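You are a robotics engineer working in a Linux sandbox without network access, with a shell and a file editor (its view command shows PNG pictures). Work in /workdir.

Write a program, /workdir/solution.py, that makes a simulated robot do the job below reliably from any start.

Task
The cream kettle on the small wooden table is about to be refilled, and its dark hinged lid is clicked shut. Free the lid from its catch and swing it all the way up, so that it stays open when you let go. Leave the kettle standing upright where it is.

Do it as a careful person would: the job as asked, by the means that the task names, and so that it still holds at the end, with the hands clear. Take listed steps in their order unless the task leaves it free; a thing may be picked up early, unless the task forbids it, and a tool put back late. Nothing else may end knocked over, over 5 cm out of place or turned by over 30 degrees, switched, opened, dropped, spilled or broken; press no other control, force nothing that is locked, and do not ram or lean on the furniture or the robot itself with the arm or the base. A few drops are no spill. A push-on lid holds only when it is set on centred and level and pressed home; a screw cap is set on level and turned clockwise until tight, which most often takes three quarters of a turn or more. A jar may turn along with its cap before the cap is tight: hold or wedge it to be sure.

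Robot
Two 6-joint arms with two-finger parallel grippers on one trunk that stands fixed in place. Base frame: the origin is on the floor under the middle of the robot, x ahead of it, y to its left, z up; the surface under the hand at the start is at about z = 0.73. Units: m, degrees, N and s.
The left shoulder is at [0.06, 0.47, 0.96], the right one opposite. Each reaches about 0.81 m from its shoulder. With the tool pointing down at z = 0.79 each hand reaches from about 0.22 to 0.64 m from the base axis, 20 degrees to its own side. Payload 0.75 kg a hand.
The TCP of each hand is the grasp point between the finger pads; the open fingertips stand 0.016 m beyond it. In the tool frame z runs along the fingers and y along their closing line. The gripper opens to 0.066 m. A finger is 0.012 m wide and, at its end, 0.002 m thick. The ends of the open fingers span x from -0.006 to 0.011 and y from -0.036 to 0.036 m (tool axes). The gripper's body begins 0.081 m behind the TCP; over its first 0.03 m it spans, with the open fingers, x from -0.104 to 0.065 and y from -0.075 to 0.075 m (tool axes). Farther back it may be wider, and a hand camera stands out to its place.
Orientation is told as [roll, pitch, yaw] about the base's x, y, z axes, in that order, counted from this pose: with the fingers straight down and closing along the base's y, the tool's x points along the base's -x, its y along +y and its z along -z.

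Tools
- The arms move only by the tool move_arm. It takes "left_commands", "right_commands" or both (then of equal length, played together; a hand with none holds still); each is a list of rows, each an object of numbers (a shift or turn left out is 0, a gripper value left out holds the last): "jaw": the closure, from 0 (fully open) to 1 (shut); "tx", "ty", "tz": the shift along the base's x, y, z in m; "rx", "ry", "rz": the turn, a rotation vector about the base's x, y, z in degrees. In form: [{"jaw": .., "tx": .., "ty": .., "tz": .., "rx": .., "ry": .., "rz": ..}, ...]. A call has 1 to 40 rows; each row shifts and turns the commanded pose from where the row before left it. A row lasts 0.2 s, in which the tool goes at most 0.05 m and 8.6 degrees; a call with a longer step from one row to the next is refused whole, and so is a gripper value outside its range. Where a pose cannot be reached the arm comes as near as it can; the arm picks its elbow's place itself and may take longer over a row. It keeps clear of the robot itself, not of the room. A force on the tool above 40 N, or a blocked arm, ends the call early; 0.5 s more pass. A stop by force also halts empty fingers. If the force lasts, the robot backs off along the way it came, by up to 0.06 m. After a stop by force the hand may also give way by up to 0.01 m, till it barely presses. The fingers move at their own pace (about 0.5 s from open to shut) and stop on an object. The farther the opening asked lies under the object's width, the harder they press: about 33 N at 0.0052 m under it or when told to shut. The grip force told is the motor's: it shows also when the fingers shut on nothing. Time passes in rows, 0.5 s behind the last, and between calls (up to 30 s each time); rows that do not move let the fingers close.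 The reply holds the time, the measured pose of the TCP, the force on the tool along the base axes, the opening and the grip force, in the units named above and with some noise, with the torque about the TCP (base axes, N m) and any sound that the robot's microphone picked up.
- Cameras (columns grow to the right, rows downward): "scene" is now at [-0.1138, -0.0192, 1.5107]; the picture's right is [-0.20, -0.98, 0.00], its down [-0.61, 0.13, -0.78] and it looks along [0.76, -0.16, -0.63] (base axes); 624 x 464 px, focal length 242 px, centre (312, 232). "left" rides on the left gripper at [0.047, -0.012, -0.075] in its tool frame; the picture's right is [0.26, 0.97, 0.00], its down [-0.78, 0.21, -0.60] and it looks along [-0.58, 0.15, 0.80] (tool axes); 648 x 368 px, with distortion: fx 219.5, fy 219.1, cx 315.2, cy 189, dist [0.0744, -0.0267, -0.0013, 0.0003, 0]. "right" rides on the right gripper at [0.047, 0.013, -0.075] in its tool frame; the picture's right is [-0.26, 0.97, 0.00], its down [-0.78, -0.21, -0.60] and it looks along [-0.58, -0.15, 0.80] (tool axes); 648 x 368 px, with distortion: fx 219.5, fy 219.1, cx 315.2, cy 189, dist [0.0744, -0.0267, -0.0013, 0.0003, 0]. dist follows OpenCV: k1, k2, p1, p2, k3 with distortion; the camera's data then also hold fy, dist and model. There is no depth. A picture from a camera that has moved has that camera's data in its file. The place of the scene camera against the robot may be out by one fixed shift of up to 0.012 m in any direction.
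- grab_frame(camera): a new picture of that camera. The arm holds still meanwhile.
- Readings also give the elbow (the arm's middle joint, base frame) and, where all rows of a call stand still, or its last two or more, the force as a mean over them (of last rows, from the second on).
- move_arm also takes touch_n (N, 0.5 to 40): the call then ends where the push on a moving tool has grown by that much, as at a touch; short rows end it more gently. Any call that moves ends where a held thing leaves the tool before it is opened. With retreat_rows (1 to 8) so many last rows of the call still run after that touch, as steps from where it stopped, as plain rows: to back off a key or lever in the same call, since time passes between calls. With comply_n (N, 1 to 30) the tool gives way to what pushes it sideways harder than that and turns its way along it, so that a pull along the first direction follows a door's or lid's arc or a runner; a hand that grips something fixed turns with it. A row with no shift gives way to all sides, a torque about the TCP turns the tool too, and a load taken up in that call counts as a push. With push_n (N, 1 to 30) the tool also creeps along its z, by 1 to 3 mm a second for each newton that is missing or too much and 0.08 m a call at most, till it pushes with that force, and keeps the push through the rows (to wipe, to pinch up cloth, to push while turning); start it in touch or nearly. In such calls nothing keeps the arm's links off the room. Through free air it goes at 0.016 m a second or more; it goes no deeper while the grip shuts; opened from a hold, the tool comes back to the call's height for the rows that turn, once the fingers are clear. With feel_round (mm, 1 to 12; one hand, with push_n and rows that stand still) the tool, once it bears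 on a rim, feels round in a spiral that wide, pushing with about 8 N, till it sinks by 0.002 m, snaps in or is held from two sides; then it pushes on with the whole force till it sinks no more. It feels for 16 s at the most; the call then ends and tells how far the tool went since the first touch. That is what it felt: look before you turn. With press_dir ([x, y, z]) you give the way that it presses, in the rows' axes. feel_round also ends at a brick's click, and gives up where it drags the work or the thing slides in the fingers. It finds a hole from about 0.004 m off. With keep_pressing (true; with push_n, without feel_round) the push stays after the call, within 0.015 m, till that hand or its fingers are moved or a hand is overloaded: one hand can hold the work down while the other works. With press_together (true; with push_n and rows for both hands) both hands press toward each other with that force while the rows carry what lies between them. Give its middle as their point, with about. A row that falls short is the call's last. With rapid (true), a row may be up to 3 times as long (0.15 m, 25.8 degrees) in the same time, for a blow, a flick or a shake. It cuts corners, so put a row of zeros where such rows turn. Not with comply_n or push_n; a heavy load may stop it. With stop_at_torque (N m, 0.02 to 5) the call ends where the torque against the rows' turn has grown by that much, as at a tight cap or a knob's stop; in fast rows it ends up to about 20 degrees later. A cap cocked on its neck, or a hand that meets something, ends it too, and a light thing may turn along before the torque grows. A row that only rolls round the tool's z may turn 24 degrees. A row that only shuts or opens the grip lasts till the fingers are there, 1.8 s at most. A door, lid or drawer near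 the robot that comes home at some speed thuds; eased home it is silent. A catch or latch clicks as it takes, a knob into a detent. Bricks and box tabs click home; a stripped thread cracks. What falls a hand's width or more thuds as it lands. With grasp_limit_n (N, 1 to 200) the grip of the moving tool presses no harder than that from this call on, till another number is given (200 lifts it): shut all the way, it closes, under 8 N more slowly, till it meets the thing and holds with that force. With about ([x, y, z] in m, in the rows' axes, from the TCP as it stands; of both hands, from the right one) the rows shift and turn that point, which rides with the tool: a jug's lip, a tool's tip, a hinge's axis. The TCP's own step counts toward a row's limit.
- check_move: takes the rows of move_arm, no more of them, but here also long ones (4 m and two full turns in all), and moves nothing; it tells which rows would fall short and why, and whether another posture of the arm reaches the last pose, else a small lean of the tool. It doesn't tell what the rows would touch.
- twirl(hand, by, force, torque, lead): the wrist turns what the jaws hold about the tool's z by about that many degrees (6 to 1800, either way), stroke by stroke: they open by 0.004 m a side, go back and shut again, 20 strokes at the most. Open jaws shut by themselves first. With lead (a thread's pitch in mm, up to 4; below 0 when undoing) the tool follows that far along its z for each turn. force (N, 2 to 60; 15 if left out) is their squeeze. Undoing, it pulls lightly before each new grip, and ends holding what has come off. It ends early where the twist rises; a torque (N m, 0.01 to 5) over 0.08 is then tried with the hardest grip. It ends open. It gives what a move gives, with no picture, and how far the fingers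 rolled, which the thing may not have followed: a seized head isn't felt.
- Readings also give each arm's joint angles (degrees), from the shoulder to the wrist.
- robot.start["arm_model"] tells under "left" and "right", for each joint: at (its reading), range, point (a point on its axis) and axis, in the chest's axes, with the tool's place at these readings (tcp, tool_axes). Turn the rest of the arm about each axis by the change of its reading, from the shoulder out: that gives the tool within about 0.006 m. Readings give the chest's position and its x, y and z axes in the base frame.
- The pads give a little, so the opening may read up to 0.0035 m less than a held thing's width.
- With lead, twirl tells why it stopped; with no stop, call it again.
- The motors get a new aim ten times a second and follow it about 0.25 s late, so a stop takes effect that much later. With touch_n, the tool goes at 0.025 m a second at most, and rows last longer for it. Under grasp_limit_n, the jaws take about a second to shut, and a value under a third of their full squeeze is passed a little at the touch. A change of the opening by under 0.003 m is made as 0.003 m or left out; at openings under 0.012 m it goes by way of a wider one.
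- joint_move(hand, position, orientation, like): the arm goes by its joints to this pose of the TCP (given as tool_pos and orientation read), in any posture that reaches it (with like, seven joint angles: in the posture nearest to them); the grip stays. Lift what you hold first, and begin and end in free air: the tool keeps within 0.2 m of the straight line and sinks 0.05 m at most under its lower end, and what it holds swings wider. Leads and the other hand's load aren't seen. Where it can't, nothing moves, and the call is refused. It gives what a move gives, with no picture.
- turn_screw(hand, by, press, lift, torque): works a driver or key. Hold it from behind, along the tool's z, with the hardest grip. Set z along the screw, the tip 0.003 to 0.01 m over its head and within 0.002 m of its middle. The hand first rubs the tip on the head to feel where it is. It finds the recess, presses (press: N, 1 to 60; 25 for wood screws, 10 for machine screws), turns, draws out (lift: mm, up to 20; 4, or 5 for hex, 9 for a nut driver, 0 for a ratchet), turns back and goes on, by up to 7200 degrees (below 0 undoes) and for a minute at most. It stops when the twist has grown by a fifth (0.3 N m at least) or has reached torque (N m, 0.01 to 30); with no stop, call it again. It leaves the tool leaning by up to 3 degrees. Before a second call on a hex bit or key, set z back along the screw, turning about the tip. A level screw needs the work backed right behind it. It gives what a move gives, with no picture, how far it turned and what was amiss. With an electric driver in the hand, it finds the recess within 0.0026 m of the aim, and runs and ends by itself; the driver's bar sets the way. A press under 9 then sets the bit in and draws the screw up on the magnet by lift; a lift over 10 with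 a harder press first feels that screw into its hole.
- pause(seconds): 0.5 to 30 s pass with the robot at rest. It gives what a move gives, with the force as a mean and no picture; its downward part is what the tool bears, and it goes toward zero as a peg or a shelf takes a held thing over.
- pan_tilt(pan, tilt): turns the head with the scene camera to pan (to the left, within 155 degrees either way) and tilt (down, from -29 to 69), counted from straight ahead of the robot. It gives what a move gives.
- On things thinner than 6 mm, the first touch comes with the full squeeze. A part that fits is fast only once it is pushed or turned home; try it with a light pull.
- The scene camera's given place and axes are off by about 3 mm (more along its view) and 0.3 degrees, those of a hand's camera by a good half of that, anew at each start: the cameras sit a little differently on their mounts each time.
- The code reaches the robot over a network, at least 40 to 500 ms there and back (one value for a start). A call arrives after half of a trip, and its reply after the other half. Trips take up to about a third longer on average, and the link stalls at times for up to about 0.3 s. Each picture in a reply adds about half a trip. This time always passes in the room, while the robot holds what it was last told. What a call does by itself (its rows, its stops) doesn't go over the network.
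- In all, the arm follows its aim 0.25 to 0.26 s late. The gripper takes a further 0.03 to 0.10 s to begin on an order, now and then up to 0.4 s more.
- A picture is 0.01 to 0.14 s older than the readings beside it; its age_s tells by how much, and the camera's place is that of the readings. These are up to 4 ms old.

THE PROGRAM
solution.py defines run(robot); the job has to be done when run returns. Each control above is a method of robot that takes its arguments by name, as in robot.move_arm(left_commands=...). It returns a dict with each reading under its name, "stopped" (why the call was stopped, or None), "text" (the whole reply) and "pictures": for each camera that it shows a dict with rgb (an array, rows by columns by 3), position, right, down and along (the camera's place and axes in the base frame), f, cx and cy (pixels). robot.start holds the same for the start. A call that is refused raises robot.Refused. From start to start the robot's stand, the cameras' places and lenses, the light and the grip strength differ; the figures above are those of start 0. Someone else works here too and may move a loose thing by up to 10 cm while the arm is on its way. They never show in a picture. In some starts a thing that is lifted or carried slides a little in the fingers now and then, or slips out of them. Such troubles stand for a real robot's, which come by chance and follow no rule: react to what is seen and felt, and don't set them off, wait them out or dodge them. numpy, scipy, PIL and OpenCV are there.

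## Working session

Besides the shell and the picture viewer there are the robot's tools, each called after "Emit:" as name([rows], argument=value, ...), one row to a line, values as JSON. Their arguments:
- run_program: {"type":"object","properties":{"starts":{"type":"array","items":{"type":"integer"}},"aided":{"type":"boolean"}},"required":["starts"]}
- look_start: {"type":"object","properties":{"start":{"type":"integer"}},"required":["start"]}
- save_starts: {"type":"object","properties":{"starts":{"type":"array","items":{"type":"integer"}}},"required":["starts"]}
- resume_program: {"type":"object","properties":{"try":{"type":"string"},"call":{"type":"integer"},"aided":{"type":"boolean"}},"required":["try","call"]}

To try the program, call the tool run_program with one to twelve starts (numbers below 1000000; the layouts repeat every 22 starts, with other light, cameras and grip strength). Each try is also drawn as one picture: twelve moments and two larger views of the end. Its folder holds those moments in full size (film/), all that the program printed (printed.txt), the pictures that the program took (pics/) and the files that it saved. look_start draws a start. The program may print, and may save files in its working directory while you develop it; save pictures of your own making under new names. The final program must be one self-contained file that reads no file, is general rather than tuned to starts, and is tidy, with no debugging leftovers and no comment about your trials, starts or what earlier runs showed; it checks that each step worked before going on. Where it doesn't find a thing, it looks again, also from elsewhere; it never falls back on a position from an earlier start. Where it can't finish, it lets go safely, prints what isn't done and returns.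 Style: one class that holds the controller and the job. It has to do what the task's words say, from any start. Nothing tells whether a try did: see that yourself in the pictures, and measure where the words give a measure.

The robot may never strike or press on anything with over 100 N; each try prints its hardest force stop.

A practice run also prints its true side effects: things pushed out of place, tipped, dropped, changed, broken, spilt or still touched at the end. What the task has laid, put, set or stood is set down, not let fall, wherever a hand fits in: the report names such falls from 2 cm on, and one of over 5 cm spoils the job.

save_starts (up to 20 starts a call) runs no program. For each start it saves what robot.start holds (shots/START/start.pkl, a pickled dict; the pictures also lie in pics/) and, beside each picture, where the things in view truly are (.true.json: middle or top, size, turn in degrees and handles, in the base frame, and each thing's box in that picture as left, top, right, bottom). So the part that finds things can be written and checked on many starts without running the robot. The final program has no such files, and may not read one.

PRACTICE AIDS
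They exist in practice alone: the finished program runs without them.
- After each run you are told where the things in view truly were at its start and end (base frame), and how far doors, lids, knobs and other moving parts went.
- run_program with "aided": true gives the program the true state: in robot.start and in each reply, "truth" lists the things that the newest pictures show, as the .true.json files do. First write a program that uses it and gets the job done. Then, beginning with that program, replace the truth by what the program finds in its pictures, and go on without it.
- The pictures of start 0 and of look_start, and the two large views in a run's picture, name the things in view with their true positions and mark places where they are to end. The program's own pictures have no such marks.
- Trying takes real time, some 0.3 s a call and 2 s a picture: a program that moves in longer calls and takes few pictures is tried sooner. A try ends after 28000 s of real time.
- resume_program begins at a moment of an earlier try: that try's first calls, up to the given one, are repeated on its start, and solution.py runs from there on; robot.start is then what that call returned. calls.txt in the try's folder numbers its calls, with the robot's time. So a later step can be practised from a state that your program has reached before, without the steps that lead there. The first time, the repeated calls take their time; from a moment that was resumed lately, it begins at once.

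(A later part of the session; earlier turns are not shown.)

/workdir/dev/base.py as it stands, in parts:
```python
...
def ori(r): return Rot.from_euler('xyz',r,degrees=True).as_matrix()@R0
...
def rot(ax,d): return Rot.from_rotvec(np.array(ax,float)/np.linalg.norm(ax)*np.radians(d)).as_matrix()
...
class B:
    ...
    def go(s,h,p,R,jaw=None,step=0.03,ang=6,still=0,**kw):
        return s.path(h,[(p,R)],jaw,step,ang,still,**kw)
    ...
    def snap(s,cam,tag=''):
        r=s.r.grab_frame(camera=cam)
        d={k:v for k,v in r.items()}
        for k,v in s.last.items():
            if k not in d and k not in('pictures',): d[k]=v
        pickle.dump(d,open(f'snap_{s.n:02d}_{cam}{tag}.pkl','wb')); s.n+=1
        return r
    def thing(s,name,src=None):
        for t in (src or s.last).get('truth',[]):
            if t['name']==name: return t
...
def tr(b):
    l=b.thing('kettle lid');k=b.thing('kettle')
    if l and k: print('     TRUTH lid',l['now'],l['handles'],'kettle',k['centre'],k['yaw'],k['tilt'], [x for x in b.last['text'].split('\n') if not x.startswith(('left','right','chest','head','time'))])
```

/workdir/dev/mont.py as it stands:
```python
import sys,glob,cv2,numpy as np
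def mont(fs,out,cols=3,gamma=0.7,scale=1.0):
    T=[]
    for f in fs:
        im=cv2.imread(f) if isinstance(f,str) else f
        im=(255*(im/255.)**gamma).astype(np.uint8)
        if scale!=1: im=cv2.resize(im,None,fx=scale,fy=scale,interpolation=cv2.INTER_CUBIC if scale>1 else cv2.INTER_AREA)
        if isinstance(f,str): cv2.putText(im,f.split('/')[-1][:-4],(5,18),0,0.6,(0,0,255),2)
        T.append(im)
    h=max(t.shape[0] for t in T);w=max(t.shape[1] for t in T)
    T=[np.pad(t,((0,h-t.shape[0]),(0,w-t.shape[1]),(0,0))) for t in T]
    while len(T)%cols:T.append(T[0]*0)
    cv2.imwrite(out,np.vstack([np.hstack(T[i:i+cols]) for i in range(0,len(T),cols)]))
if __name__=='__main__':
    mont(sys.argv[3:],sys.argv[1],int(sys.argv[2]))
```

View /workdir/dev/v.png

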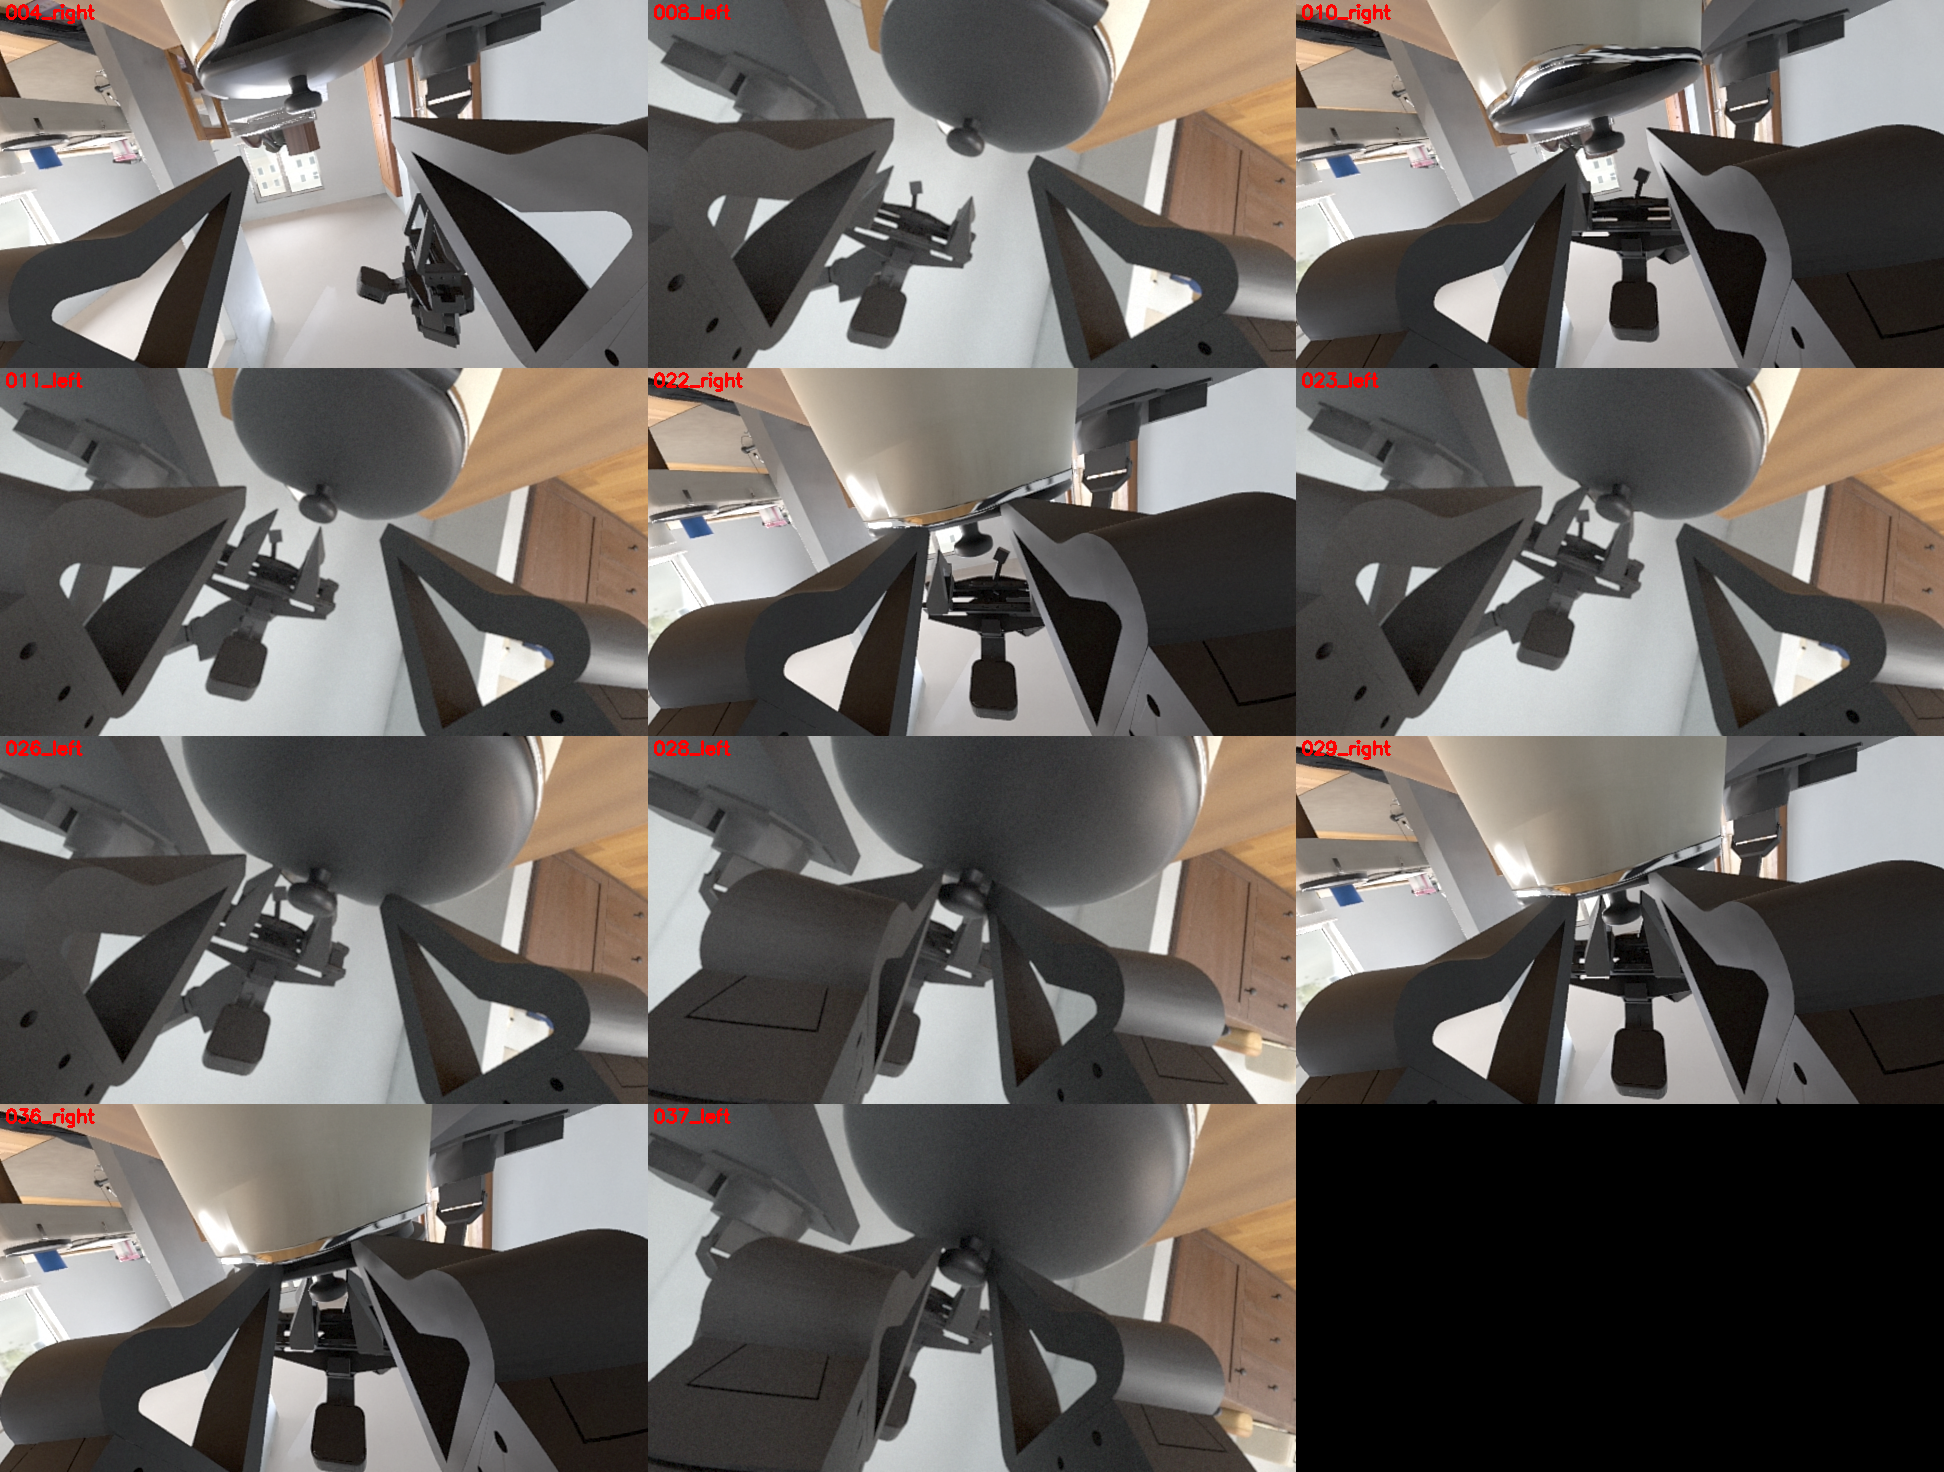

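```bash
cd /workdir; tail -5 runs/007_start0/calls.txt; cat dev/base.py > solution.py; cat >> solution.py <<'E'
def run(robot):
    b=B(robot)
    lid=b.thing('kettle lid'); k=np.array(lid['handles'][0]); piv=np.array(lid['pivot']); a0=lid['now']
    p0,R=b.cmd['left']
    b.cmd['left']=(p0+np.array([-.6,-3.9,20.3])/1000,rot([-1,0,0],45)@ori([0,0,-90]))
    off=p0-k
    for a in [10,15,20,30,40,50,60,70,76,80,83,86,89,92]:
        Q=rot([-1,0,0],a-a0)
        Rt=rot([-1,0,0],45+min(a,82)*.45)@ori([0,0,-90])
        b.go('left',piv+Q@(k-piv)+off+[0,0,.01*np.cos(np.radians(a))],Rt,step=.004,ang=2,still=2); tr(b)
        if a in(30,60,83,92): b.snap('left');b.snap('right')
    b.go('left',*b.cmd['left'],jaw=0.3,still=4);tr(b)
    p,R=b.cmd['left']
    b.go('left',p-R[:,2]*.06+[0,0,.02],R,step=.01,still=2);tr(b);b.snap('left');b.snap('right')
    p,R=b.cmd['right']
    b.go('right',p+[0,0,.05],R,step=.01,still=2);tr(b)
    b.go('right',p+[0,-.08,.08],R,step=.02,still=2);tr(b);b.snap('right');b.snap('scene')
    b.last=robot.pause(seconds=10);tr(b)
E
```

```text
28 39.5 s move_arm
29 41.1 s move_arm
30 41.2 s grab_frame
31 41.4 s grab_frame
32 43.0 s move_arm
```

Emit:
resume_program(try="runs/007_start0", call=32, aided=true)

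```text
start 0: the program ran to its end; ended at 87 s after 31 calls; force stops 0; side effects: none; picture: runs/008_start0/film.png
truly, at the start (base frame, m): kettle lid middle [0.389, -0.032, 0.929], turned to -0.0 degrees (shut 0.0, open 82.0); kettle middle [0.389, -0.004, 0.828], turned 90.0 degrees
truly, at the end (base frame, m): kettle lid middle [0.391, 0.018, 0.986], turned to 81.8 degrees (shut 0.0, open 82.0); kettle middle [0.391, -0.004, 0.828], turned 89.0 degrees; kettle switch middle [0.488, 0.019, 0.752], turned to 0.0 degrees (shut 0.0, open 14.0)
truly, parts that move: kettle lid turns from 0 (shut) to 82 (open) degrees: -0 at the start, -0 to 82 on the way, 81.8 at the end; kettle switch turns from 0 (shut) to 14 (open) degrees: 0 at the start, 0 to 0 on the way, 0 at the end
57.5, -126.3] stop None
     TRUTH lid 77.4 [[0.389, 0.035, 1.007]] kettle [0.39, -0.002, 0.828] 91.0 0 []
left t 61.9 pos [0.3867 0.046  1.0017] err [-2.8    -0.4071 -9.3324] rerr [ 1.   1.2 -1.4] F [10.7, -8.9, -1.9] T [0.26, -0.07, -0.13] w 0.0225 33.3 q [34.3, 21.5, 0.0, 106.3, 103.6, 58.7, -127.7] stop None
     TRUTH lid 80.6 [[0.389, 0.039, 1.006]] kettle [0.39, -0.002, 0.828] 91.0 0 []
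left t 63.6 pos [0.3866 0.0478 1.0013] err [-2.9    -2.6026 -8.3678] rerr [ 0.8  1.2 -1.4] F [10.2, -12.3, -2.6] T [0.26, -0.14, 0.02] w 0.0225 33.6 q [34.1, 21.4, 0.0, 106.6, 103.8, 59.1, -128.1] stop None
     TRUTH lid 82.0 [[0.389, 0.041, 1.006]] kettle [0.39, -0.002, 0.828] 91.0 0 []
left t 65.1 pos [0.3861 0.0486 1.0014] err [-3.4    -5.7486 -6.6934] rerr [ 0.5  1.2 -1.3] F [13.2, -19.7, -1.9] T [0.36, -0.18, 0.43] w 0.0225 33.3 q [34.0, 21.4, 0.0, 107.0, 104.3, 59.4, -128.7] stop None
     TRUTH lid 82.0 [[0.389, 0.041, 1.006]] kettle [0.39, -0.002, 0.828] 91.0 0 []
left t 66.5 pos [0.3853 0.0502 1.0013] err [-4.2    -8.0341 -5.0134] rerr [ 0.2  1.  -1.5] F [15.3, -22.2, -1.4] T [0.27, -0.23, 0.47] w 0.0225 32.9 q [33.9, 21.4, 0.0, 107.3, 104.4, 59.9, -129.2] stop None
     TRUTH lid 82.0 [[0.388, 0.043, 1.006]] kettle [0.389, -0.001, 0.828] 91.0 0 []
left t 68.7 pos [0.3893 0.0573 0.9976] err [-0.2    -0.9341 -8.7134] rerr [ 0.8  1.5 -1.1] F [10.7, -8.7, -4.3] T [0.16, -0.04, 0.37] w 0.0465 0.0 q [32.9, 21.3, 0.0, 107.9, 103.9, 60.0, -129.0] stop None
     TRUTH lid 81.9 [[0.389, 0.041, 1.006]] kettle [0.39, -0.002, 0.828] 91.0 0 []
left t 71.1 pos [0.3911 0.1149 1.0247] err [  1.6     -2.7355 -10.0675] rerr [ 0.7  1.9 -1.1] F [12.8, -8.5, -5.8] T [0.08, -0.07, 0.38] w 0.0465 0.0 q [25.2, 14.3, 0.0, 112.8, 97.4, 65.7, -124.9] stop None
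     TRUTH lid 81.9 [[0.389, 0.041, 1.006]] kettle [0.39, -0.002, 0.828] 91.0 0 []
right t 73.6 pos [ 0.3869 -0.0947  0.9485] err [ -6.7  -2.7 -43.3] rerr [-3.8  2.7  1.1] F [-0.9, -2.5, -9.9] T [0.32, 0.11, 0.19] w 0.033 0.1 q [29.5, 20.3, 0.0, 111.7, 91.7, 55.9, -124.4] stop None
     TRUTH lid 81.8 [[0.392, 0.039, 1.006]] kettle [0.391, -0.004, 0.828] 89.0 0 []
right t 75.7 pos [ 0.3899 -0.1703  0.9867] err [ -3.7   1.7 -35.1] rerr [-3.2  1.7  1. ] F [13.8, 6.7, -6.1] T [-0.14, -0.15, -0.41] w 0.033 0.1 q [18.5, 11.4, 0.0, 116.9, 83.4, 64.5, -121.8] stop None
     TRUTH lid 81.8 [[0.392, 0.039, 1.006]] kettle [0.391, -0.004, 0.828] 89.0 0 []
     TRUTH lid 81.8 [[0.392, 0.039, 1.006]] kettle [0.391, -0.004, 0.828] 89.0 0 []
```

```bash
cd /workdir; d=$(ls -d runs/*|tail -1); echo $d; cut -c1-200 $d/printed.txt; python3 dev/mont.py dev/v.png 3 $(ls $d/pics/*.png | sort | tail -n 12)
```

```text
runs/008_start0
left t 44.6 pos [ 0.3899 -0.0382  0.9624] err [  0.4     -1.2628 -16.4677] rerr [ 0.9  2.4 -0.6] F [18.2, -18.4, -0.4] T [0.01, 0.49, -0.47] w 0.0222 33.3 q [46.8, 31.1, 0.0, 76.7, 49.0, 45.6, -69.9] 
     TRUTH lid 5.5 [[0.39, -0.044, 0.959]] kettle [0.39, -0.002, 0.828] 91.0 0 []
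left t 46.1 pos [ 0.3897 -0.0347  0.9683] err [  0.2     -1.1569 -16.2766] rerr [ 0.7  2.5 -0.5] F [19.7, -21.4, -1.2] T [0.0, 0.38, -0.26] w 0.0222 33.0 q [46.1, 29.9, 0.0, 78.9, 53.1, 44.8, -73.7] s
     TRUTH lid 10.7 [[0.39, -0.041, 0.966]] kettle [0.39, -0.002, 0.828] 91.0 0 []
left t 47.5 pos [ 0.3894 -0.0297  0.976 ] err [ -0.1     -0.0521 -13.8937] rerr [ 0.9  2.5 -0.3] F [18.7, -18.5, 0.0] T [0.0, 0.35, -0.39] w 0.0225 33.0 q [45.4, 28.3, 0.0, 81.2, 56.7, 44.2, -77.0] st
     TRUTH lid 17.7 [[0.39, -0.036, 0.974]] kettle [0.39, -0.002, 0.828] 91.0 0 []
left t 49.3 pos [ 0.3892 -0.0218  0.9838] err [ -0.3     -1.3236 -15.3941] rerr [ 0.9  2.5 -0.5] F [18.2, -18.0, -0.4] T [-0.02, 0.45, -0.56] w 0.0225 32.9 q [43.9, 26.5, 0.0, 85.2, 65.3, 43.9, -85.4]
     TRUTH lid 26.3 [[0.39, -0.028, 0.983]] kettle [0.39, -0.002, 0.828] 91.0 0 []
left t 51.5 pos [ 0.389  -0.0114  0.9917] err [ -0.5     -1.6987 -14.7863] rerr [ 1.1  2.4 -0.6] F [15.8, -16.8, -2.0] T [-0.05, 0.04, 0.02] w 0.0225 33.2 q [42.4, 24.6, 0.0, 89.5, 73.6, 44.3, -93.8] 
     TRUTH lid 36.3 [[0.39, -0.018, 0.992]] kettle [0.39, -0.002, 0.828] 91.0 0 []
left t 53.3 pos [ 0.3886 -0.0003  0.997 ] err [ -0.9     -2.6499 -14.5487] rerr [ 1.1  2.5 -0.9] F [14.7, -15.0, -3.6] T [0.04, -0.03, 0.09] w 0.0225 33.1 q [40.6, 23.3, 0.0, 93.4, 82.1, 46.4, -102.6]
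     TRUTH lid 45.7 [[0.39, -0.007, 0.998]] kettle [0.39, -0.002, 0.828] 91.0 0 []
left t 55.1 pos [0.388  0.0137 1.0013] err [ -1.5     -1.6112 -12.9274] rerr [ 1.   2.3 -1. ] F [13.4, -13.4, -3.8] T [-0.02, 0.01, 0.32] w 0.0225 33.0 q [38.7, 22.0, 0.0, 97.8, 90.0, 49.1, -111.1] st
     TRUTH lid 56.6 [[0.39, 0.006, 1.004]] kettle [0.39, -0.002, 0.828] 91.0 0 []
left t 57.3 pos [0.3875 0.0275 1.0032] err [ -2.      -1.2887 -11.2411] rerr [ 1.1  2.  -1.4] F [9.0, -9.0, -2.8] T [0.12, -0.01, 0.27] w 0.0228 33.3 q [36.8, 21.5, 0.0, 101.6, 96.5, 53.1, -118.7] sto
     TRUTH lid 66.9 [[0.389, 0.02, 1.006]] kettle [0.39, -0.002, 0.828] 91.0 0 []
left t 59.0 pos [0.3871 0.0367 1.0029] err [ -2.4     -0.2529 -10.4803] rerr [ 0.8  1.7 -1.5] F [8.5, -9.5, -2.1] T [0.19, -0.01, 0.1] w 0.0225 32.4 q [35.5, 21.5, 0.0, 104.0, 100.4, 56.0, -123.5] sto
     TRUTH lid 73.7 [[0.389, 0.03, 1.007]] kettle [0.39, -0.002, 0.828] 91.0 0 []
left t 60.4 pos [0.387  0.0417 1.0023] err [-2.5    -0.6729 -9.8833] rerr [ 1.   1.4 -1.3] F [11.3, -10.0, -2.4] T [0.19, -0.06, -0.08] w 0.0225 32.6 q [34.9, 21.5, 0.0, 105.5, 102.7, 57.5, -126.3] st
     TRUTH lid 77.4 [[0.389, 0.035, 1.007]] kettle [0.39, -0.002, 0.828] 91.0 0 []
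left t 61.9 pos [0.3867 0.046  1.0017] err [-2.8    -0.4071 -9.3324] rerr [ 1.   1.2 -1.4] F [10.7, -8.9, -1.9] T [0.26, -0.07, -0.13] w 0.0225 33.3 q [34.3, 21.5, 0.0, 106.3, 103.6, 58.7, -127.7] sto
     TRUTH lid 80.6 [[0.389, 0.039, 1.006]] kettle [0.39, -0.002, 0.828] 91.0 0 []
left t 63.6 pos [0.3866 0.0478 1.0013] err [-2.9    -2.6026 -8.3678] rerr [ 0.8  1.2 -1.4] F [10.2, -12.3, -2.6] T [0.26, -0.14, 0.02] w 0.0225 33.6 q [34.1, 21.4, 0.0, 106.6, 103.8, 59.1, -128.1] sto
     TRUTH lid 82.0 [[0.389, 0.041, 1.006]] kettle [0.39, -0.002, 0.828] 91.0 0 []
left t 65.1 pos [0.3861 0.0486 1.0014] err [-3.4    -5.7486 -6.6934] rerr [ 0.5  1.2 -1.3] F [13.2, -19.7, -1.9] T [0.36, -0.18, 0.43] w 0.0225 33.3 q [34.0, 21.4, 0.0, 107.0, 104.3, 59.4, -128.7] sto
     TRUTH lid 82.0 [[0.389, 0.041, 1.006]] kettle [0.39, -0.002, 0.828] 91.0 0 []
left t 66.5 pos [0.3853 0.0502 1.0013] err [-4.2    -8.0341 -5.0134] rerr [ 0.2  1.  -1.5] F [15.3, -22.2, -1.4] T [0.27, -0.23, 0.47] w 0.0225 32.9 q [33.9, 21.4, 0.0, 107.3, 104.4, 59.9, -129.2] sto
     TRUTH lid 82.0 [[0.388, 0.043, 1.006]] kettle [0.389, -0.001, 0.828] 91.0 0 []
left t 68.7 pos [0.3893 0.0573 0.9976] err [-0.2    -0.9341 -8.7134] rerr [ 0.8  1.5 -1.1] F [10.7, -8.7, -4.3] T [0.16, -0.04, 0.37] w 0.0465 0.0 q [32.9, 21.3, 0.0, 107.9, 103.9, 60.0, -129.0] stop 
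     TRUTH lid 81.9 [[0.389, 0.041, 1.006]] kettle [0.39, -0.002, 0.828] 91.0 0 []
left t 71.1 pos [0.3911 0.1149 1.0247] err [  1.6     -2.7355 -10.0675] rerr [ 0.7  1.9 -1.1] F [12.8, -8.5, -5.8] T [0.08, -0.07, 0.38] w 0.0465 0.0 q [25.2, 14.3, 0.0, 112.8, 97.4, 65.7, -124.9] sto
     TRUTH lid 81.9 [[0.389, 0.041, 1.006]] kettle [0.39, -0.002, 0.828] 91.0 0 []
right t 73.6 pos [ 0.3869 -0.0947  0.9485] err [ -6.7  -2.7 -43.3] rerr [-3.8  2.7  1.1] F [-0.9, -2.5, -9.9] T [0.32, 0.11, 0.19] w 0.033 0.1 q [29.5, 20.3, 0.0, 111.7, 91.7, 55.9, -124.4] stop None
     TRUTH lid 81.8 [[0.392, 0.039, 1.006]] kettle [0.391, -0.004, 0.828] 89.0 0 []
right t 75.7 pos [ 0.3899 -0.1703  0.9867] err [ -3.7   1.7 -35.1] rerr [-3.2  1.7  1. ] F [13.8, 6.7, -6.1] T [-0.14, -0.15, -0.41] w 0.033 0.1 q [18.5, 11.4, 0.0, 116.9, 83.4, 64.5, -121.8] stop Non
     TRUTH lid 81.8 [[0.392, 0.039, 1.006]] kettle [0.391, -0.004, 0.828] 89.0 0 []
     TRUTH lid 81.8 [[0.392, 0.039, 1.006]] kettle [0.391, -0.004, 0.828] 89.0 0 []
```

View /workdir/dev/v.png

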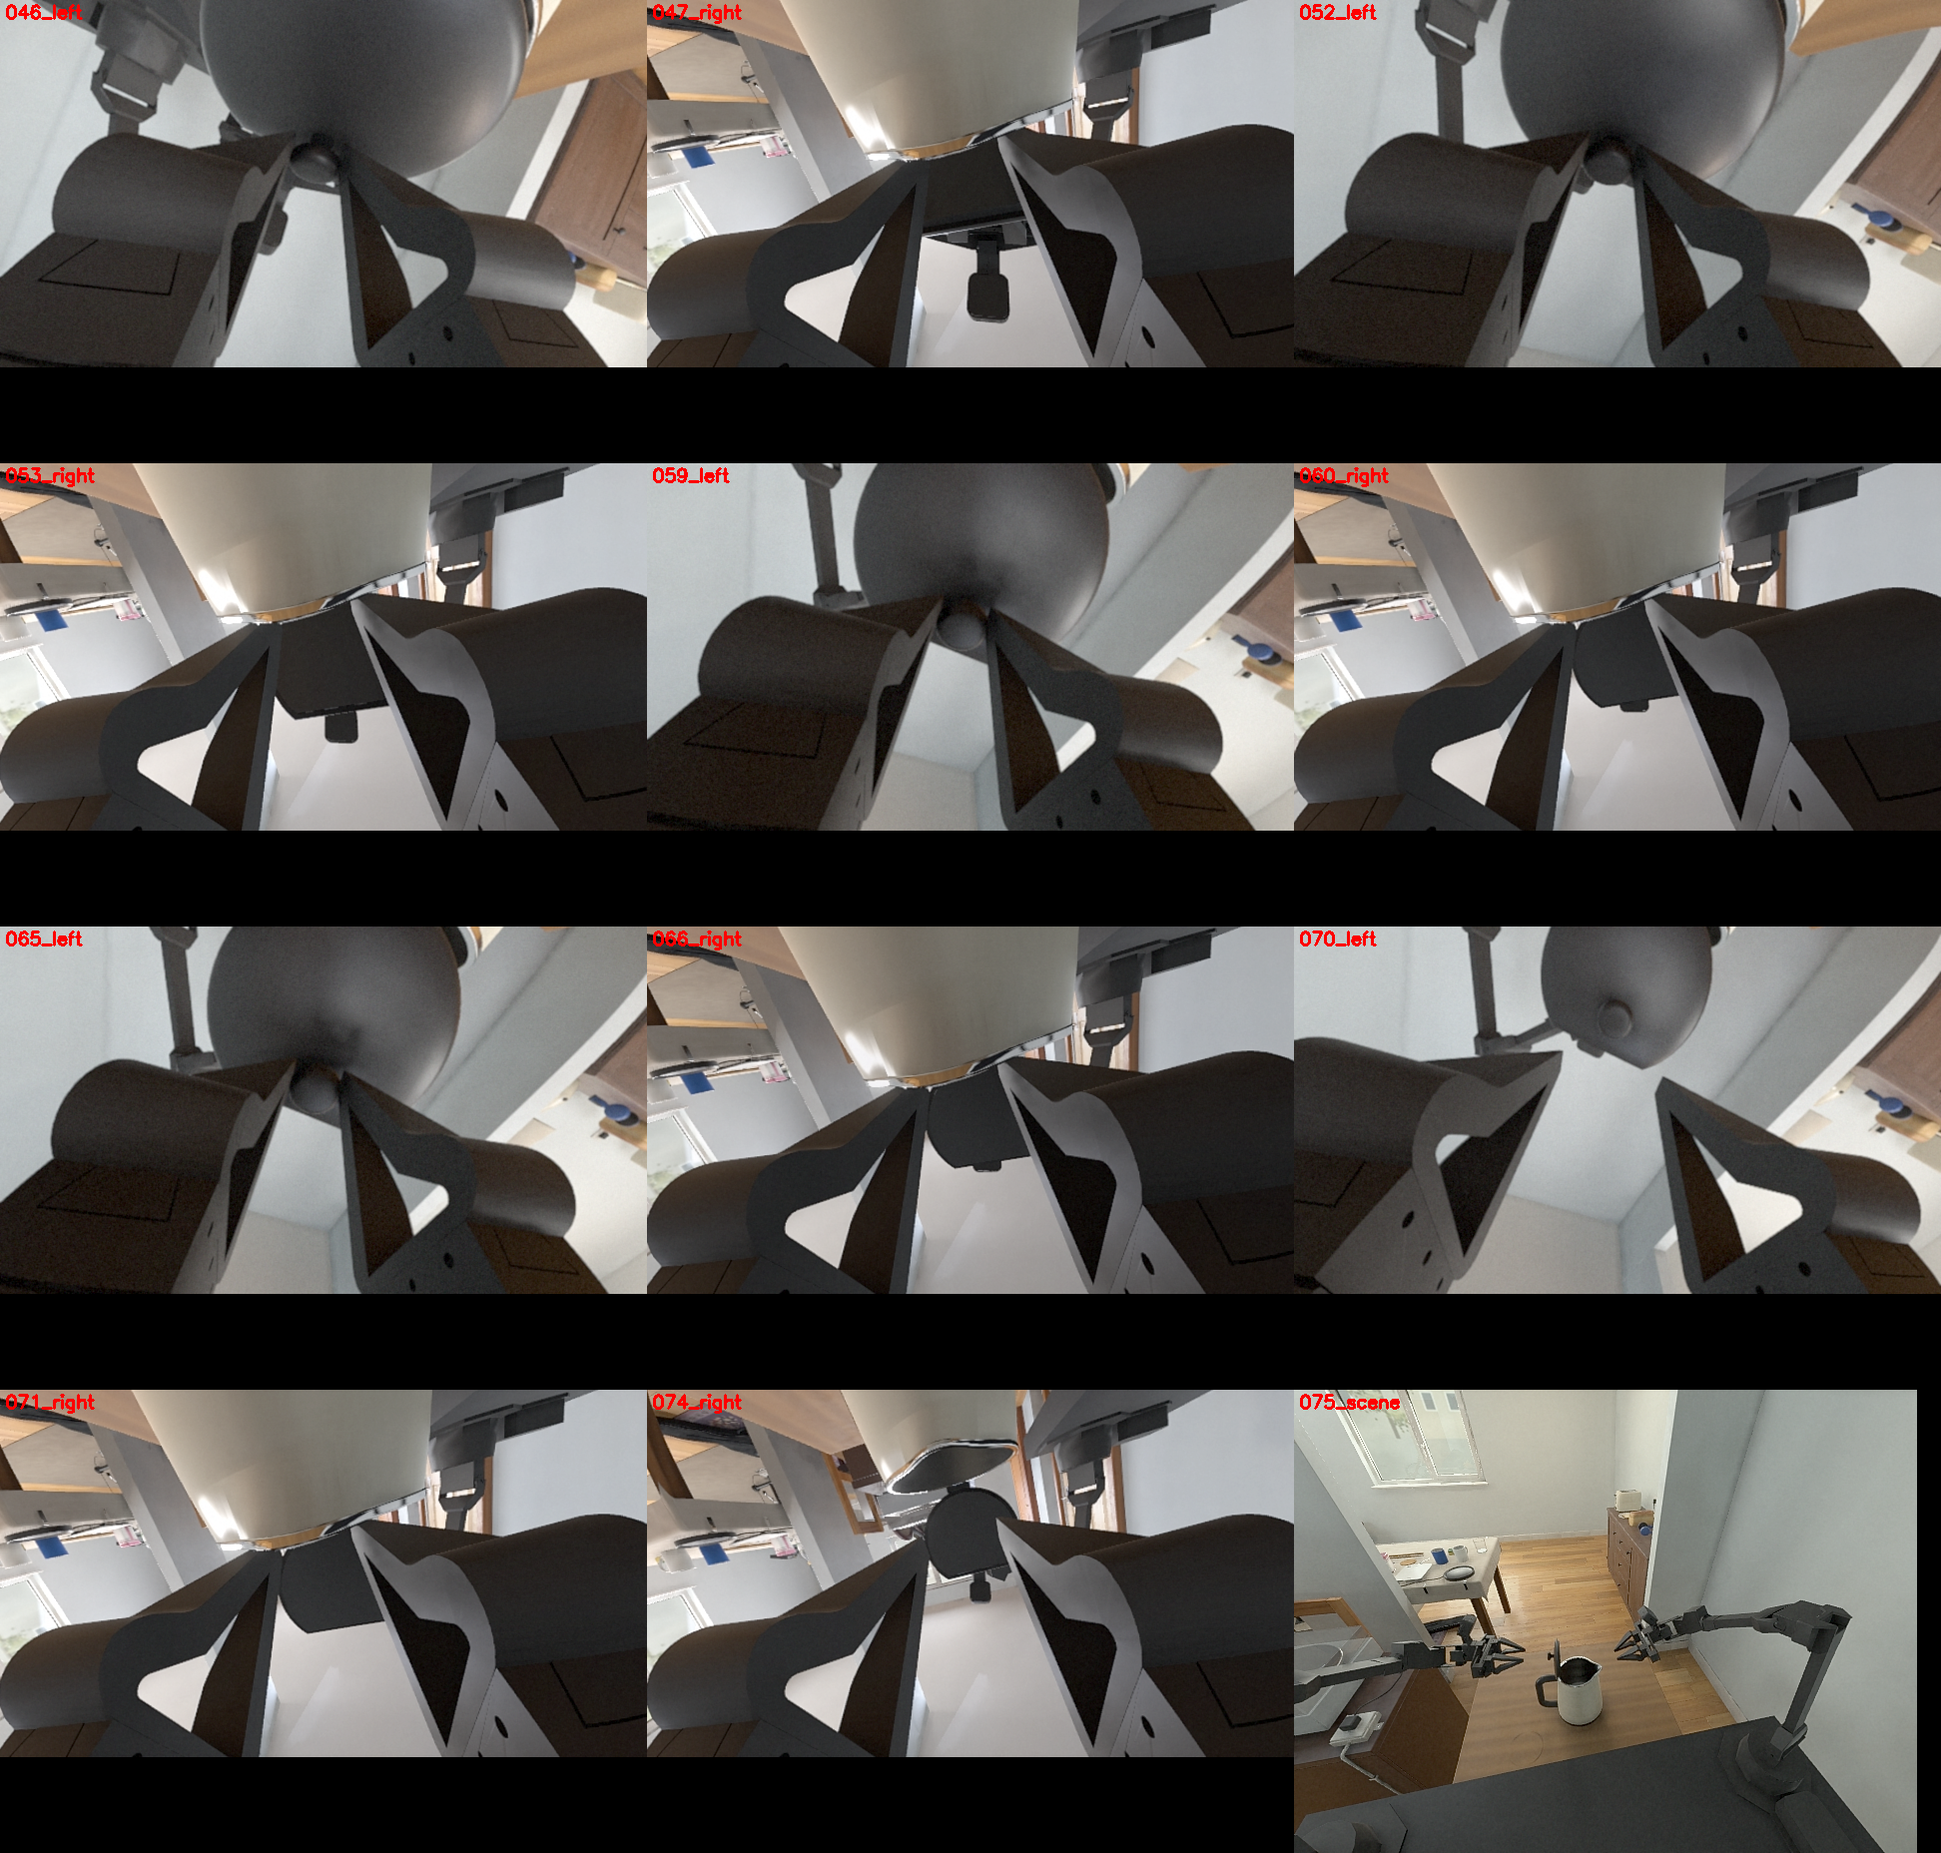

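```bash
cd /workdir; cat > dev/calib.py <<'E'
import sys,glob,pickle,json;sys.path.insert(0,'/workdir/dev')
import numpy as np,cv2
from scipy.spatial.transform import Rotation as Rot
from scipy.optimize import least_squares
from scipy.ndimage import map_coordinates
from base import ori,rot
from mont import mont
def ring(r,z,u=0.,n=48):
    a=np.linspace(0,2*np.pi,n,endpoint=False); return np.c_[u+r*np.cos(a),r*np.sin(a),np.full(n,z)]
S0=dict(r0=.070,z0=.006,r1=.077,z1=.02,r2=.0765,r3=.0725,r4=.066,r5=.0585,lr=.057,lz0=.198,lz1=.202,lz2=.2085,lz3=.211,cut=-.036,
 kr=.012,kz=.222,kh=.005,ku=-.0165,sr=.005,hr=.012,hv=.011,hz1=.174,hu1=.10,hu2=.121,hz2=.155,hu3=.124,hz3=.07,hu4=.105,hz4=.05,bw=.02,br=.004)
HINGE=np.array([.0585,0,.199])
def ball(u,z,r,rv):
    P=np.vstack([ring(np.cos(t),np.sin(t),n=16) for t in np.radians([-90,-67,-45,-22,0,22,45,67,90])])
    return P*[r,rv,r]+[u,0,z]
def parts(S):
    g=type('o',(),S)
    prof=[(g.r0,g.z0),(g.r1,g.z1),(g.r2,.04),(g.r3,.08),(g.r4,.135),(g.r5,.193)]
    body=np.vstack([ring(r,z) for r,z in prof])
    L=[]
    for f,z in ((1,g.lz0),(1,g.lz0+.002),(.9,g.lz1),(.75,(g.lz1*.55+g.lz2*.45)),(.5,g.lz2),(.25,g.lz2*.25+g.lz3*.75),(.02,g.lz3)):
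        P=ring(g.lr*f,z,n=72); over=P[:,0]<g.cut; P[over,0]=g.cut
        P[over,1]=np.clip(P[over,1],-np.sqrt(max((g.lr*f)**2-g.cut**2,0)),np.sqrt(max((g.lr*f)**2-g.cut**2,0)))
        L.append(P)
    head=np.vstack([ring(g.kr*f,g.kz+g.kh*h,g.ku,24) for f,h in ((.6,-1),(.9,-.6),(1,0),(.9,.65),(.65,1))])
    stem=np.vstack([ring(g.sr,z,g.ku,12) for z in(.209,.219)])
    path=[(.06,g.hz1),(g.hu1,g.hz1),(g.hu2,g.hz2),(g.hu3,g.hz3),(g.hu4,g.hz4),(.075,g.hz4)]
    out=[('body',body,0,90),('lid',np.vstack(L),1,120),('head',head,1,24),('stem',stem,1,8)]
    for i in range(5):
        out.append((f'h{i}',np.vstack([ball(*path[i],g.hr,g.hv),ball(*path[i+1],g.hr,g.hv)]),0,40 if i==2 else 20))
    bar=np.vstack([ring(g.br,v,n=12)[:,[0,2,1]]+HINGE for v in(-g.bw,g.bw)])
    out.append(('bar',bar,1,20))
    return out
def pix(p,c):
    x,y=c[...,0]/c[...,2],c[...,1]/c[...,2]
    k1,k2,p1,p2,k3=p.get('dist',np.zeros(5))
    r2=np.minimum(x*x+y*y,3); g=1+k1*r2+k2*r2**2+k3*r2**3
    return np.stack([p['f']*(x*g+2*p1*x*y+p2*(r2+2*x*x))+p['cx'],p.get('fy',p['f'])*(y*g+p1*(r2+2*y*y)+2*p2*x*y)+p['cy']],-1)
def tocam(v,x,P,onlid):
    if v['lid']: P=np.where(np.reshape(onlid,(-1,1)),(P-HINGE)@rot([0,1,0],v['lid']).T+HINGE,P)
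    W=P@rot([0,0,1],v['yaw']).T+v['pos']+x[:3]
    p=v['p'];R=np.array([p['right'],p['down'],p['along']])
    return ((W-v['piv'])@Rot.from_rotvec(x[3:6]).as_matrix()+v['piv']-p['position'])@R.T
def contour(v,x,S):
    PP=parts(S);hulls=[];res=[];off=0
    for name,P,onlid,n in PP:
        c=tocam(v,x,P,onlid); ok=np.flatnonzero(c[:,2]>.015)
        if len(ok)<4: hulls.append(None);res.append(None);off+=len(P);continue
        q=(c[ok,:2]/c[ok,2:]*1000).astype(np.float32)
        i=cv2.convexHull(q,returnPoints=False)[:,0];hulls.append(q[i]);i=ok[np.r_[i,i[0]]]
        s=np.r_[0,np.cumsum(np.linalg.norm(np.diff(P[i],axis=0),axis=1))]
        t=np.interp((np.arange(n)+.5)/n*s[-1],s,np.arange(len(s)));j=t.astype(int);f=t-j
        res.append((i[j]+off,i[j+1]+off,f));off+=len(P)
    ALL=np.vstack([p[1] for p in PP]);LID=np.concatenate([[p[2]]*len(p[1]) for p in PP]);C=tocam(v,x,ALL,LID)
    out=[]
    H,W=v['p']['rgb'].shape[:2]
    for k,r in enumerate(res):
        if r is None: continue
        a,b,f=r;c=C[a]*(1-f[:,None])+C[b]*f[:,None];u=pix(v['p'],c)
        d=pix(v['p'],c+(C[b]-C[a])*.01)-u;d/=np.linalg.norm(d,axis=1)[:,None]+1e-12;nrm=np.c_[d[:,1],-d[:,0]]
        q=c[:,:2]/c[:,2:]*1000
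        ok=(u[:,0]>3)&(u[:,0]<W-4)&(u[:,1]>3)&(u[:,1]<H-4)
        ok&=v['free'][np.clip(u[:,1],0,H-1).astype(int),np.clip(u[:,0],0,W-1).astype(int)]>0
        over=np.zeros(len(a),bool)
        for m,h in enumerate(hulls):
            if m==k or h is None: continue
            ins=np.array([cv2.pointPolygonTest(h,(float(s),float(t)),True)>-1 for s,t in q])
            if m==0: over=ins
            else: ok&=~ins
        P=ALL[a]*(1-f[:,None])+ALL[b]*f[:,None]
        if k==0: ok&=(P[:,2]<.185)&~((P[:,0]<-.035)&(P[:,2]>.15))
        elif PP[k][0][0]=='h' and k>3: ok&=~over
        elif k==1: ok&=~over&(P[:,0]>S['cut']+.001)|(v['lid']>30)&~over
        out.append((a[ok],b[ok],f[ok],u[ok],nrm[ok],np.full(ok.sum(),k)))
    return [np.concatenate(z) for z in zip(*out)]
def feats(p):
    im=cv2.GaussianBlur(p['rgb'].astype(np.float32),(0,0),.8)
    return im.mean(2),np.log((im[...,0]+10)/(im[...,2]+10))
def search(v,u,nrm,k,L):
    t=np.arange(-L-1,L+1.01,.5);X=u[:,None]+t[None,:,None]*nrm[:,None]
    lum,ch=[map_coordinates(F,[X[...,1]-.5,X[...,0]-.5],order=1,mode='nearest') for F in v['F']]
    dl=(lum[:,4:]-lum[:,:-4])/(lum.mean(1,keepdims=True)+20);dc=ch[:,4:]-ch[:,:-4];t=t[2:-2]
    r=np.where((k==0)[:,None],np.hypot(np.maximum(dc,0)*1.5,dl*.7),np.hypot(np.maximum(dl,0),np.maximum(dc,0)*.7))
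    w=r*np.exp(-.5*(t/L)**2);j=np.clip(w.argmax(1),1,len(t)-2);i=np.arange(len(j))
    a,b,c=r[i,j-1],r[i,j],r[i,j+1];den=a-2*b+c
    return t[j]+.5*np.clip(.5*(a-c)/np.where(den<0,den,-1e9),-1,1),np.clip(b/.15,0,1)*(b>.04)
def load(f):
    d=pickle.load(open(f,'rb'));(c,p),=d['pictures'].items()
    T={t['name']:t for t in d['truth']}
    if 'kettle lid' not in T or c=='scene': return None
    l=T['kettle lid'];ax=np.array(l['axis']);yaw=np.degrees(np.arctan2(-ax[0],ax[1]))
    v=dict(p=p,f=f,c=c,yaw=yaw,lid=l['now'] if l['now']>1 else 0,pos=np.array(l['pivot'])-rot([0,0,1],yaw)@HINGE,piv=np.array(d[c+'_tool_pos']),F=feats(p))
    R=ori(d[c+'_orientation']);free=np.ones(p['rgb'].shape[:2],np.uint8);w=d[c+'_grip_width']/2
    Rc=np.array([p['right'],p['down'],p['along']])
    for s in(-1,1):
        P=np.array([[x,s*(w+y),z] for x,y,z in [(.010,-.002,.018),(-.006,-.002,.018),(.010,.004,.018),(.022,.03,-.035),(.022,-.002,-.035),(-.02,-.002,-.06),(.022,.04,-.055),(.022,-.002,-.06)]])
        c_=(v['piv']+P@R.T-p['position'])@Rc.T
        cv2.fillConvexPoly(free,cv2.convexHull(pix(p,c_).astype(np.int32)),0)
    v['free']=free
    return v
def fit(v,S,x,Ls):
    PP=parts(S);ALL=np.vstack([p[1] for p in PP]);LID=np.concatenate([[p[2]]*len(p[1]) for p in PP])
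    for L in Ls:
        a,b,f,u,n,k=contour(v,x,S);t,w=search(v,u,n,k,L);P=ALL[a]*(1-f[:,None])+ALL[b]*f[:,None];tg=u+t[:,None]*n
        def r(y):
            e=((pix(v['p'],tocam(v,y,P,LID[a]))-tg)*n).sum(1)
            s=max(L/5,.7)
            return np.r_[w*np.sign(e)*np.sqrt(np.log1p((e/s)**2)),y[:3]/.01,y[3:]/.05]
        x=least_squares(r,x,x_scale=[.01]*3+[.05]*3,max_nfev=8).x
    v['obs']=(a,b,f,tg,n,w,k);v['x']=x
    return x
def draw(v,S,sc=2):
    im=cv2.resize(v['p']['rgb'][:,:,::-1],None,fx=sc,fy=sc,interpolation=cv2.INTER_CUBIC)
    im[cv2.resize(v['free'],None,fx=sc,fy=sc)==0]//=2
    a,b,f,u,n,k=contour(v,v['x'],S)
    for q in u: cv2.circle(im,tuple(((q*sc-.5)*16).astype(int)),14,(0,255,0),-1,cv2.LINE_AA,4)
    return im[:200*sc,170*sc:490*sc]
if __name__=='__main__':
    fs=sorted(glob.glob('/workdir/runs/003_start0/snap*')+glob.glob('/workdir/runs/006_start1/snap*'))+['/workdir/runs/008_start0/snap_08_left.pkl']
    V=[v for v in map(load,fs) if v]
    S=dict(S0)
    for v in V: fit(v,S,np.zeros(6),[20,20,14,10,7,5,4])
    keys=[k for k in S if k not in('ku','kz')]
    for it in range(4):
        def r(z):
            T=dict(S);T.update(zip(keys,z[:len(keys)]));PP=parts(T);ALL=np.vstack([p[1] for p in PP]);LID=np.concatenate([[p[2]]*len(p[1]) for p in PP])
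            o=[(z[:len(keys)]-[S0[k] for k in keys])/.002,[(max(T['r1'],T['r2'])-.078)/.0001,(T['hu3']+T['hr']-.1375)/.0003]]
            for i,v in enumerate(V):
                y=z[len(keys)+6*i:][:6];a,b,f,tg,n,w,k=v['obs'];P=ALL[a]*(1-f[:,None])+ALL[b]*f[:,None]
                e=((pix(v['p'],tocam(v,y,P,LID[a]))-tg)*n).sum(1)
                o+=[w*np.sign(e)*np.sqrt(np.log1p((e/.8)**2)),y[:3]/.008,y[3:]/.05]
            return np.concatenate(o)
        z=np.r_[[S[k] for k in keys],np.concatenate([v['x'] for v in V])]
        z=least_squares(r,z,x_scale=.01,max_nfev=6).x
        S.update(zip(keys,z[:len(keys)]))
        for i,v in enumerate(V): fit(v,S,z[len(keys)+6*i:][:6],[5,4])
        print({k:round(float(x),4) for k,x in S.items()},flush=True)
    for v in V: print(v['f'][-28:],(v['x'][:3]*1000).round(1),np.degrees(v['x'][3:]).round(1))
    pickle.dump((S,[v['x'] for v in V]),open('/workdir/dev/S.pkl','wb'))
    T=[draw(v,S) for v in V]
    mont(T[:15],'/workdir/dev/v.png',3);mont(T[15:],'/workdir/dev/v2.png',3)
E
time python3 dev/calib.py
```

```text
{'r0': 0.0697, 'z0': 0.0062, 'r1': 0.078, 'z1': 0.0198, 'r2': 0.077, 'r3': 0.0729, 'r4': 0.0668, 'r5': 0.0597, 'lr': 0.0578, 'lz0': 0.1996, 'lz1': 0.2044, 'lz2': 0.2084, 'lz3': 0.211, 'cut': -0.0388, 'kr': 0.012, 'kz': 0.222, 'kh': 0.0046, 'ku': -0.0165, 'sr': 0.0052, 'hr': 0.0112, 'hv': 0.0107, 'hz1': 0.178, 'hu1': 0.1032, 'hu2': 0.121, 'hz2': 0.1587, 'hu3': 0.1261, 'hz3': 0.0671, 'hu4': 0.1067, 'hz4': 0.0452, 'bw': 0.0192, 'br': 0.004}
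{'r0': 0.07, 'z0': 0.006, 'r1': 0.078, 'z1': 0.0193, 'r2': 0.0772, 'r3': 0.0729, 'r4': 0.0667, 'r5': 0.0599, 'lr': 0.0579, 'lz0': 0.1998, 'lz1': 0.2044, 'lz2': 0.2084, 'lz3': 0.2109, 'cut': -0.04, 'kr': 0.012, 'kz': 0.222, 'kh': 0.0046, 'ku': -0.0165, 'sr': 0.005, 'hr': 0.011, 'hv': 0.0108, 'hz1': 0.1792, 'hu1': 0.1041, 'hu2': 0.1209, 'hz2': 0.1585, 'hu3': 0.1262, 'hz3': 0.0661, 'hu4': 0.1067, 'hz4': 0.044, 'bw': 0.0188, 'br': 0.0039}
{'r0': 0.07, 'z0': 0.006, 'r1': 0.078, 'z1': 0.019, 'r2': 0.0772, 'r3': 0.0729, 'r4': 0.0667, 'r5': 0.0598, 'lr': 0.0579, 'lz0': 0.1998, 'lz1': 0.2044, 'lz2': 0.2089, 'lz3': 0.2108, 'cut': -0.0399, 'kr': 0.012, 'kz': 0.222, 'kh': 0.0045, 'ku': -0.0165, 'sr': 0.005, 'hr': 0.011, 'hv': 0.0108, 'hz1': 0.1791, 'hu1': 0.1047, 'hu2': 0.121, 'hz2': 0.1586, 'hu3': 0.1262, 'hz3': 0.0655, 'hu4': 0.1067, 'hz4': 0.0439, 'bw': 0.0186, 'br': 0.004}
{'r0': 0.07, 'z0': 0.006, 'r1': 0.078, 'z1': 0.0193, 'r2': 0.0772, 'r3': 0.073, 'r4': 0.0668, 'r5': 0.0599, 'lr': 0.058, 'lz0': 0.1998, 'lz1': 0.2043, 'lz2': 0.2086, 'lz3': 0.2105, 'cut': -0.04, 'kr': 0.0121, 'kz': 0.222, 'kh': 0.0045, 'ku': -0.0165, 'sr': 0.0051, 'hr': 0.011, 'hv': 0.0107, 'hz1': 0.179, 'hu1': 0.1043, 'hu2': 0.1211, 'hz2': 0.1591, 'hu3': 0.1262, 'hz3': 0.0655, 'hu4': 0.1067, 'hz4': 0.0438, 'bw': 0.0176, 'br': 0.0042}
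/003_start0/snap_01_left.pkl [ -2.3 -12.5  -0.6] [-0.6  4.1  3.7]
/003_start0/snap_02_left.pkl [-3.2 -7.9 -2.3] [ 0.9  4.  -1.2]
/003_start0/snap_03_left.pkl [-1.7 -5.4 -3. ] [2.3 4.7 2.4]
/003_start0/snap_04_left.pkl [-1.1 -5.  -2.7] [1.  7.8 4.1]
/003_start0/snap_05_left.pkl [-2.5 -4.6 -3.5] [1.6 7.9 2.3]
/003_start0/snap_06_left.pkl [ 3.1 -3.7 -5. ] [-0.3  8.6  3.8]
003_start0/snap_07_right.pkl [-0.5 -9.2  2.1] [-0.8 -0.8  0.7]
003_start0/snap_08_right.pkl [ -0.2 -10.2   1.9] [-1.5 -0.6  0.3]
003_start0/snap_09_right.pkl [ 2.  -7.   2.3] [-0.9  0.8 -1.8]
003_start0/snap_10_right.pkl [ 8.4 -8.3 11.9] [ 5.3 -5.6 -1.5]
003_start0/snap_11_right.pkl [-5.7 -5.9  4.6] [ 0.1  1.6 -1.2]
006_start1/snap_00_right.pkl [-1.5 -4.6 -2. ] [ 1.2 -1.8 -4.9]
006_start1/snap_01_right.pkl [-2.6 -9.9 -6.1] [ 2.3 -0.7 -2.4]
006_start1/snap_02_right.pkl [ 7.3 -7.2 -6.1] [ 4.9 -0.7 -1.7]
006_start1/snap_03_right.pkl [15.4 -7.4 10.7] [ 1.6  0.7 -1.9]
006_start1/snap_04_right.pkl [4.5 4.3 3.5] [4.  0.3 1.2]
006_start1/snap_05_right.pkl [4.7 2.8 2.9] [3.7 0.6 0.8]
006_start1/snap_06_right.pkl [  4.    9.4 -10.5] [1.3 2.  1. ]
006_start1/snap_07_right.pkl [-1.3 -2.4 -1.1] [ 2.1 -1.7 -5.1]
006_start1/snap_08_right.pkl [ 2.9 -5.4 -0.4] [ 0.2 -1.3 -4.3]
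/006_start1/snap_09_left.pkl [ 1.  -2.8  2.3] [ 0.9 -0.4 -1.9]
/006_start1/snap_10_left.pkl [-1.1 -9.2  4.3] [ 1.4 -0.6 -2.9]
/006_start1/snap_11_left.pkl [ 4.9 -2.8  6.3] [ 1.7 -2.9  0.1]
/006_start1/snap_12_left.pkl [-0.9 -4.7  2.9] [ 0.9 -1.7 -1.4]
/006_start1/snap_13_left.pkl [-1.8 -1.2  0. ] [-0.6 -1.5 -1.4]
/006_start1/snap_14_left.pkl [-7.  -3.   1.4] [-0.6 -0.7 -5.4]
/008_start0/snap_08_left.pkl [-3.1 -4.6  5. ] [-3.2  8.1 -0.6]
real	0m28.510s
user	0m31.740s
sys	0m0.431s
```

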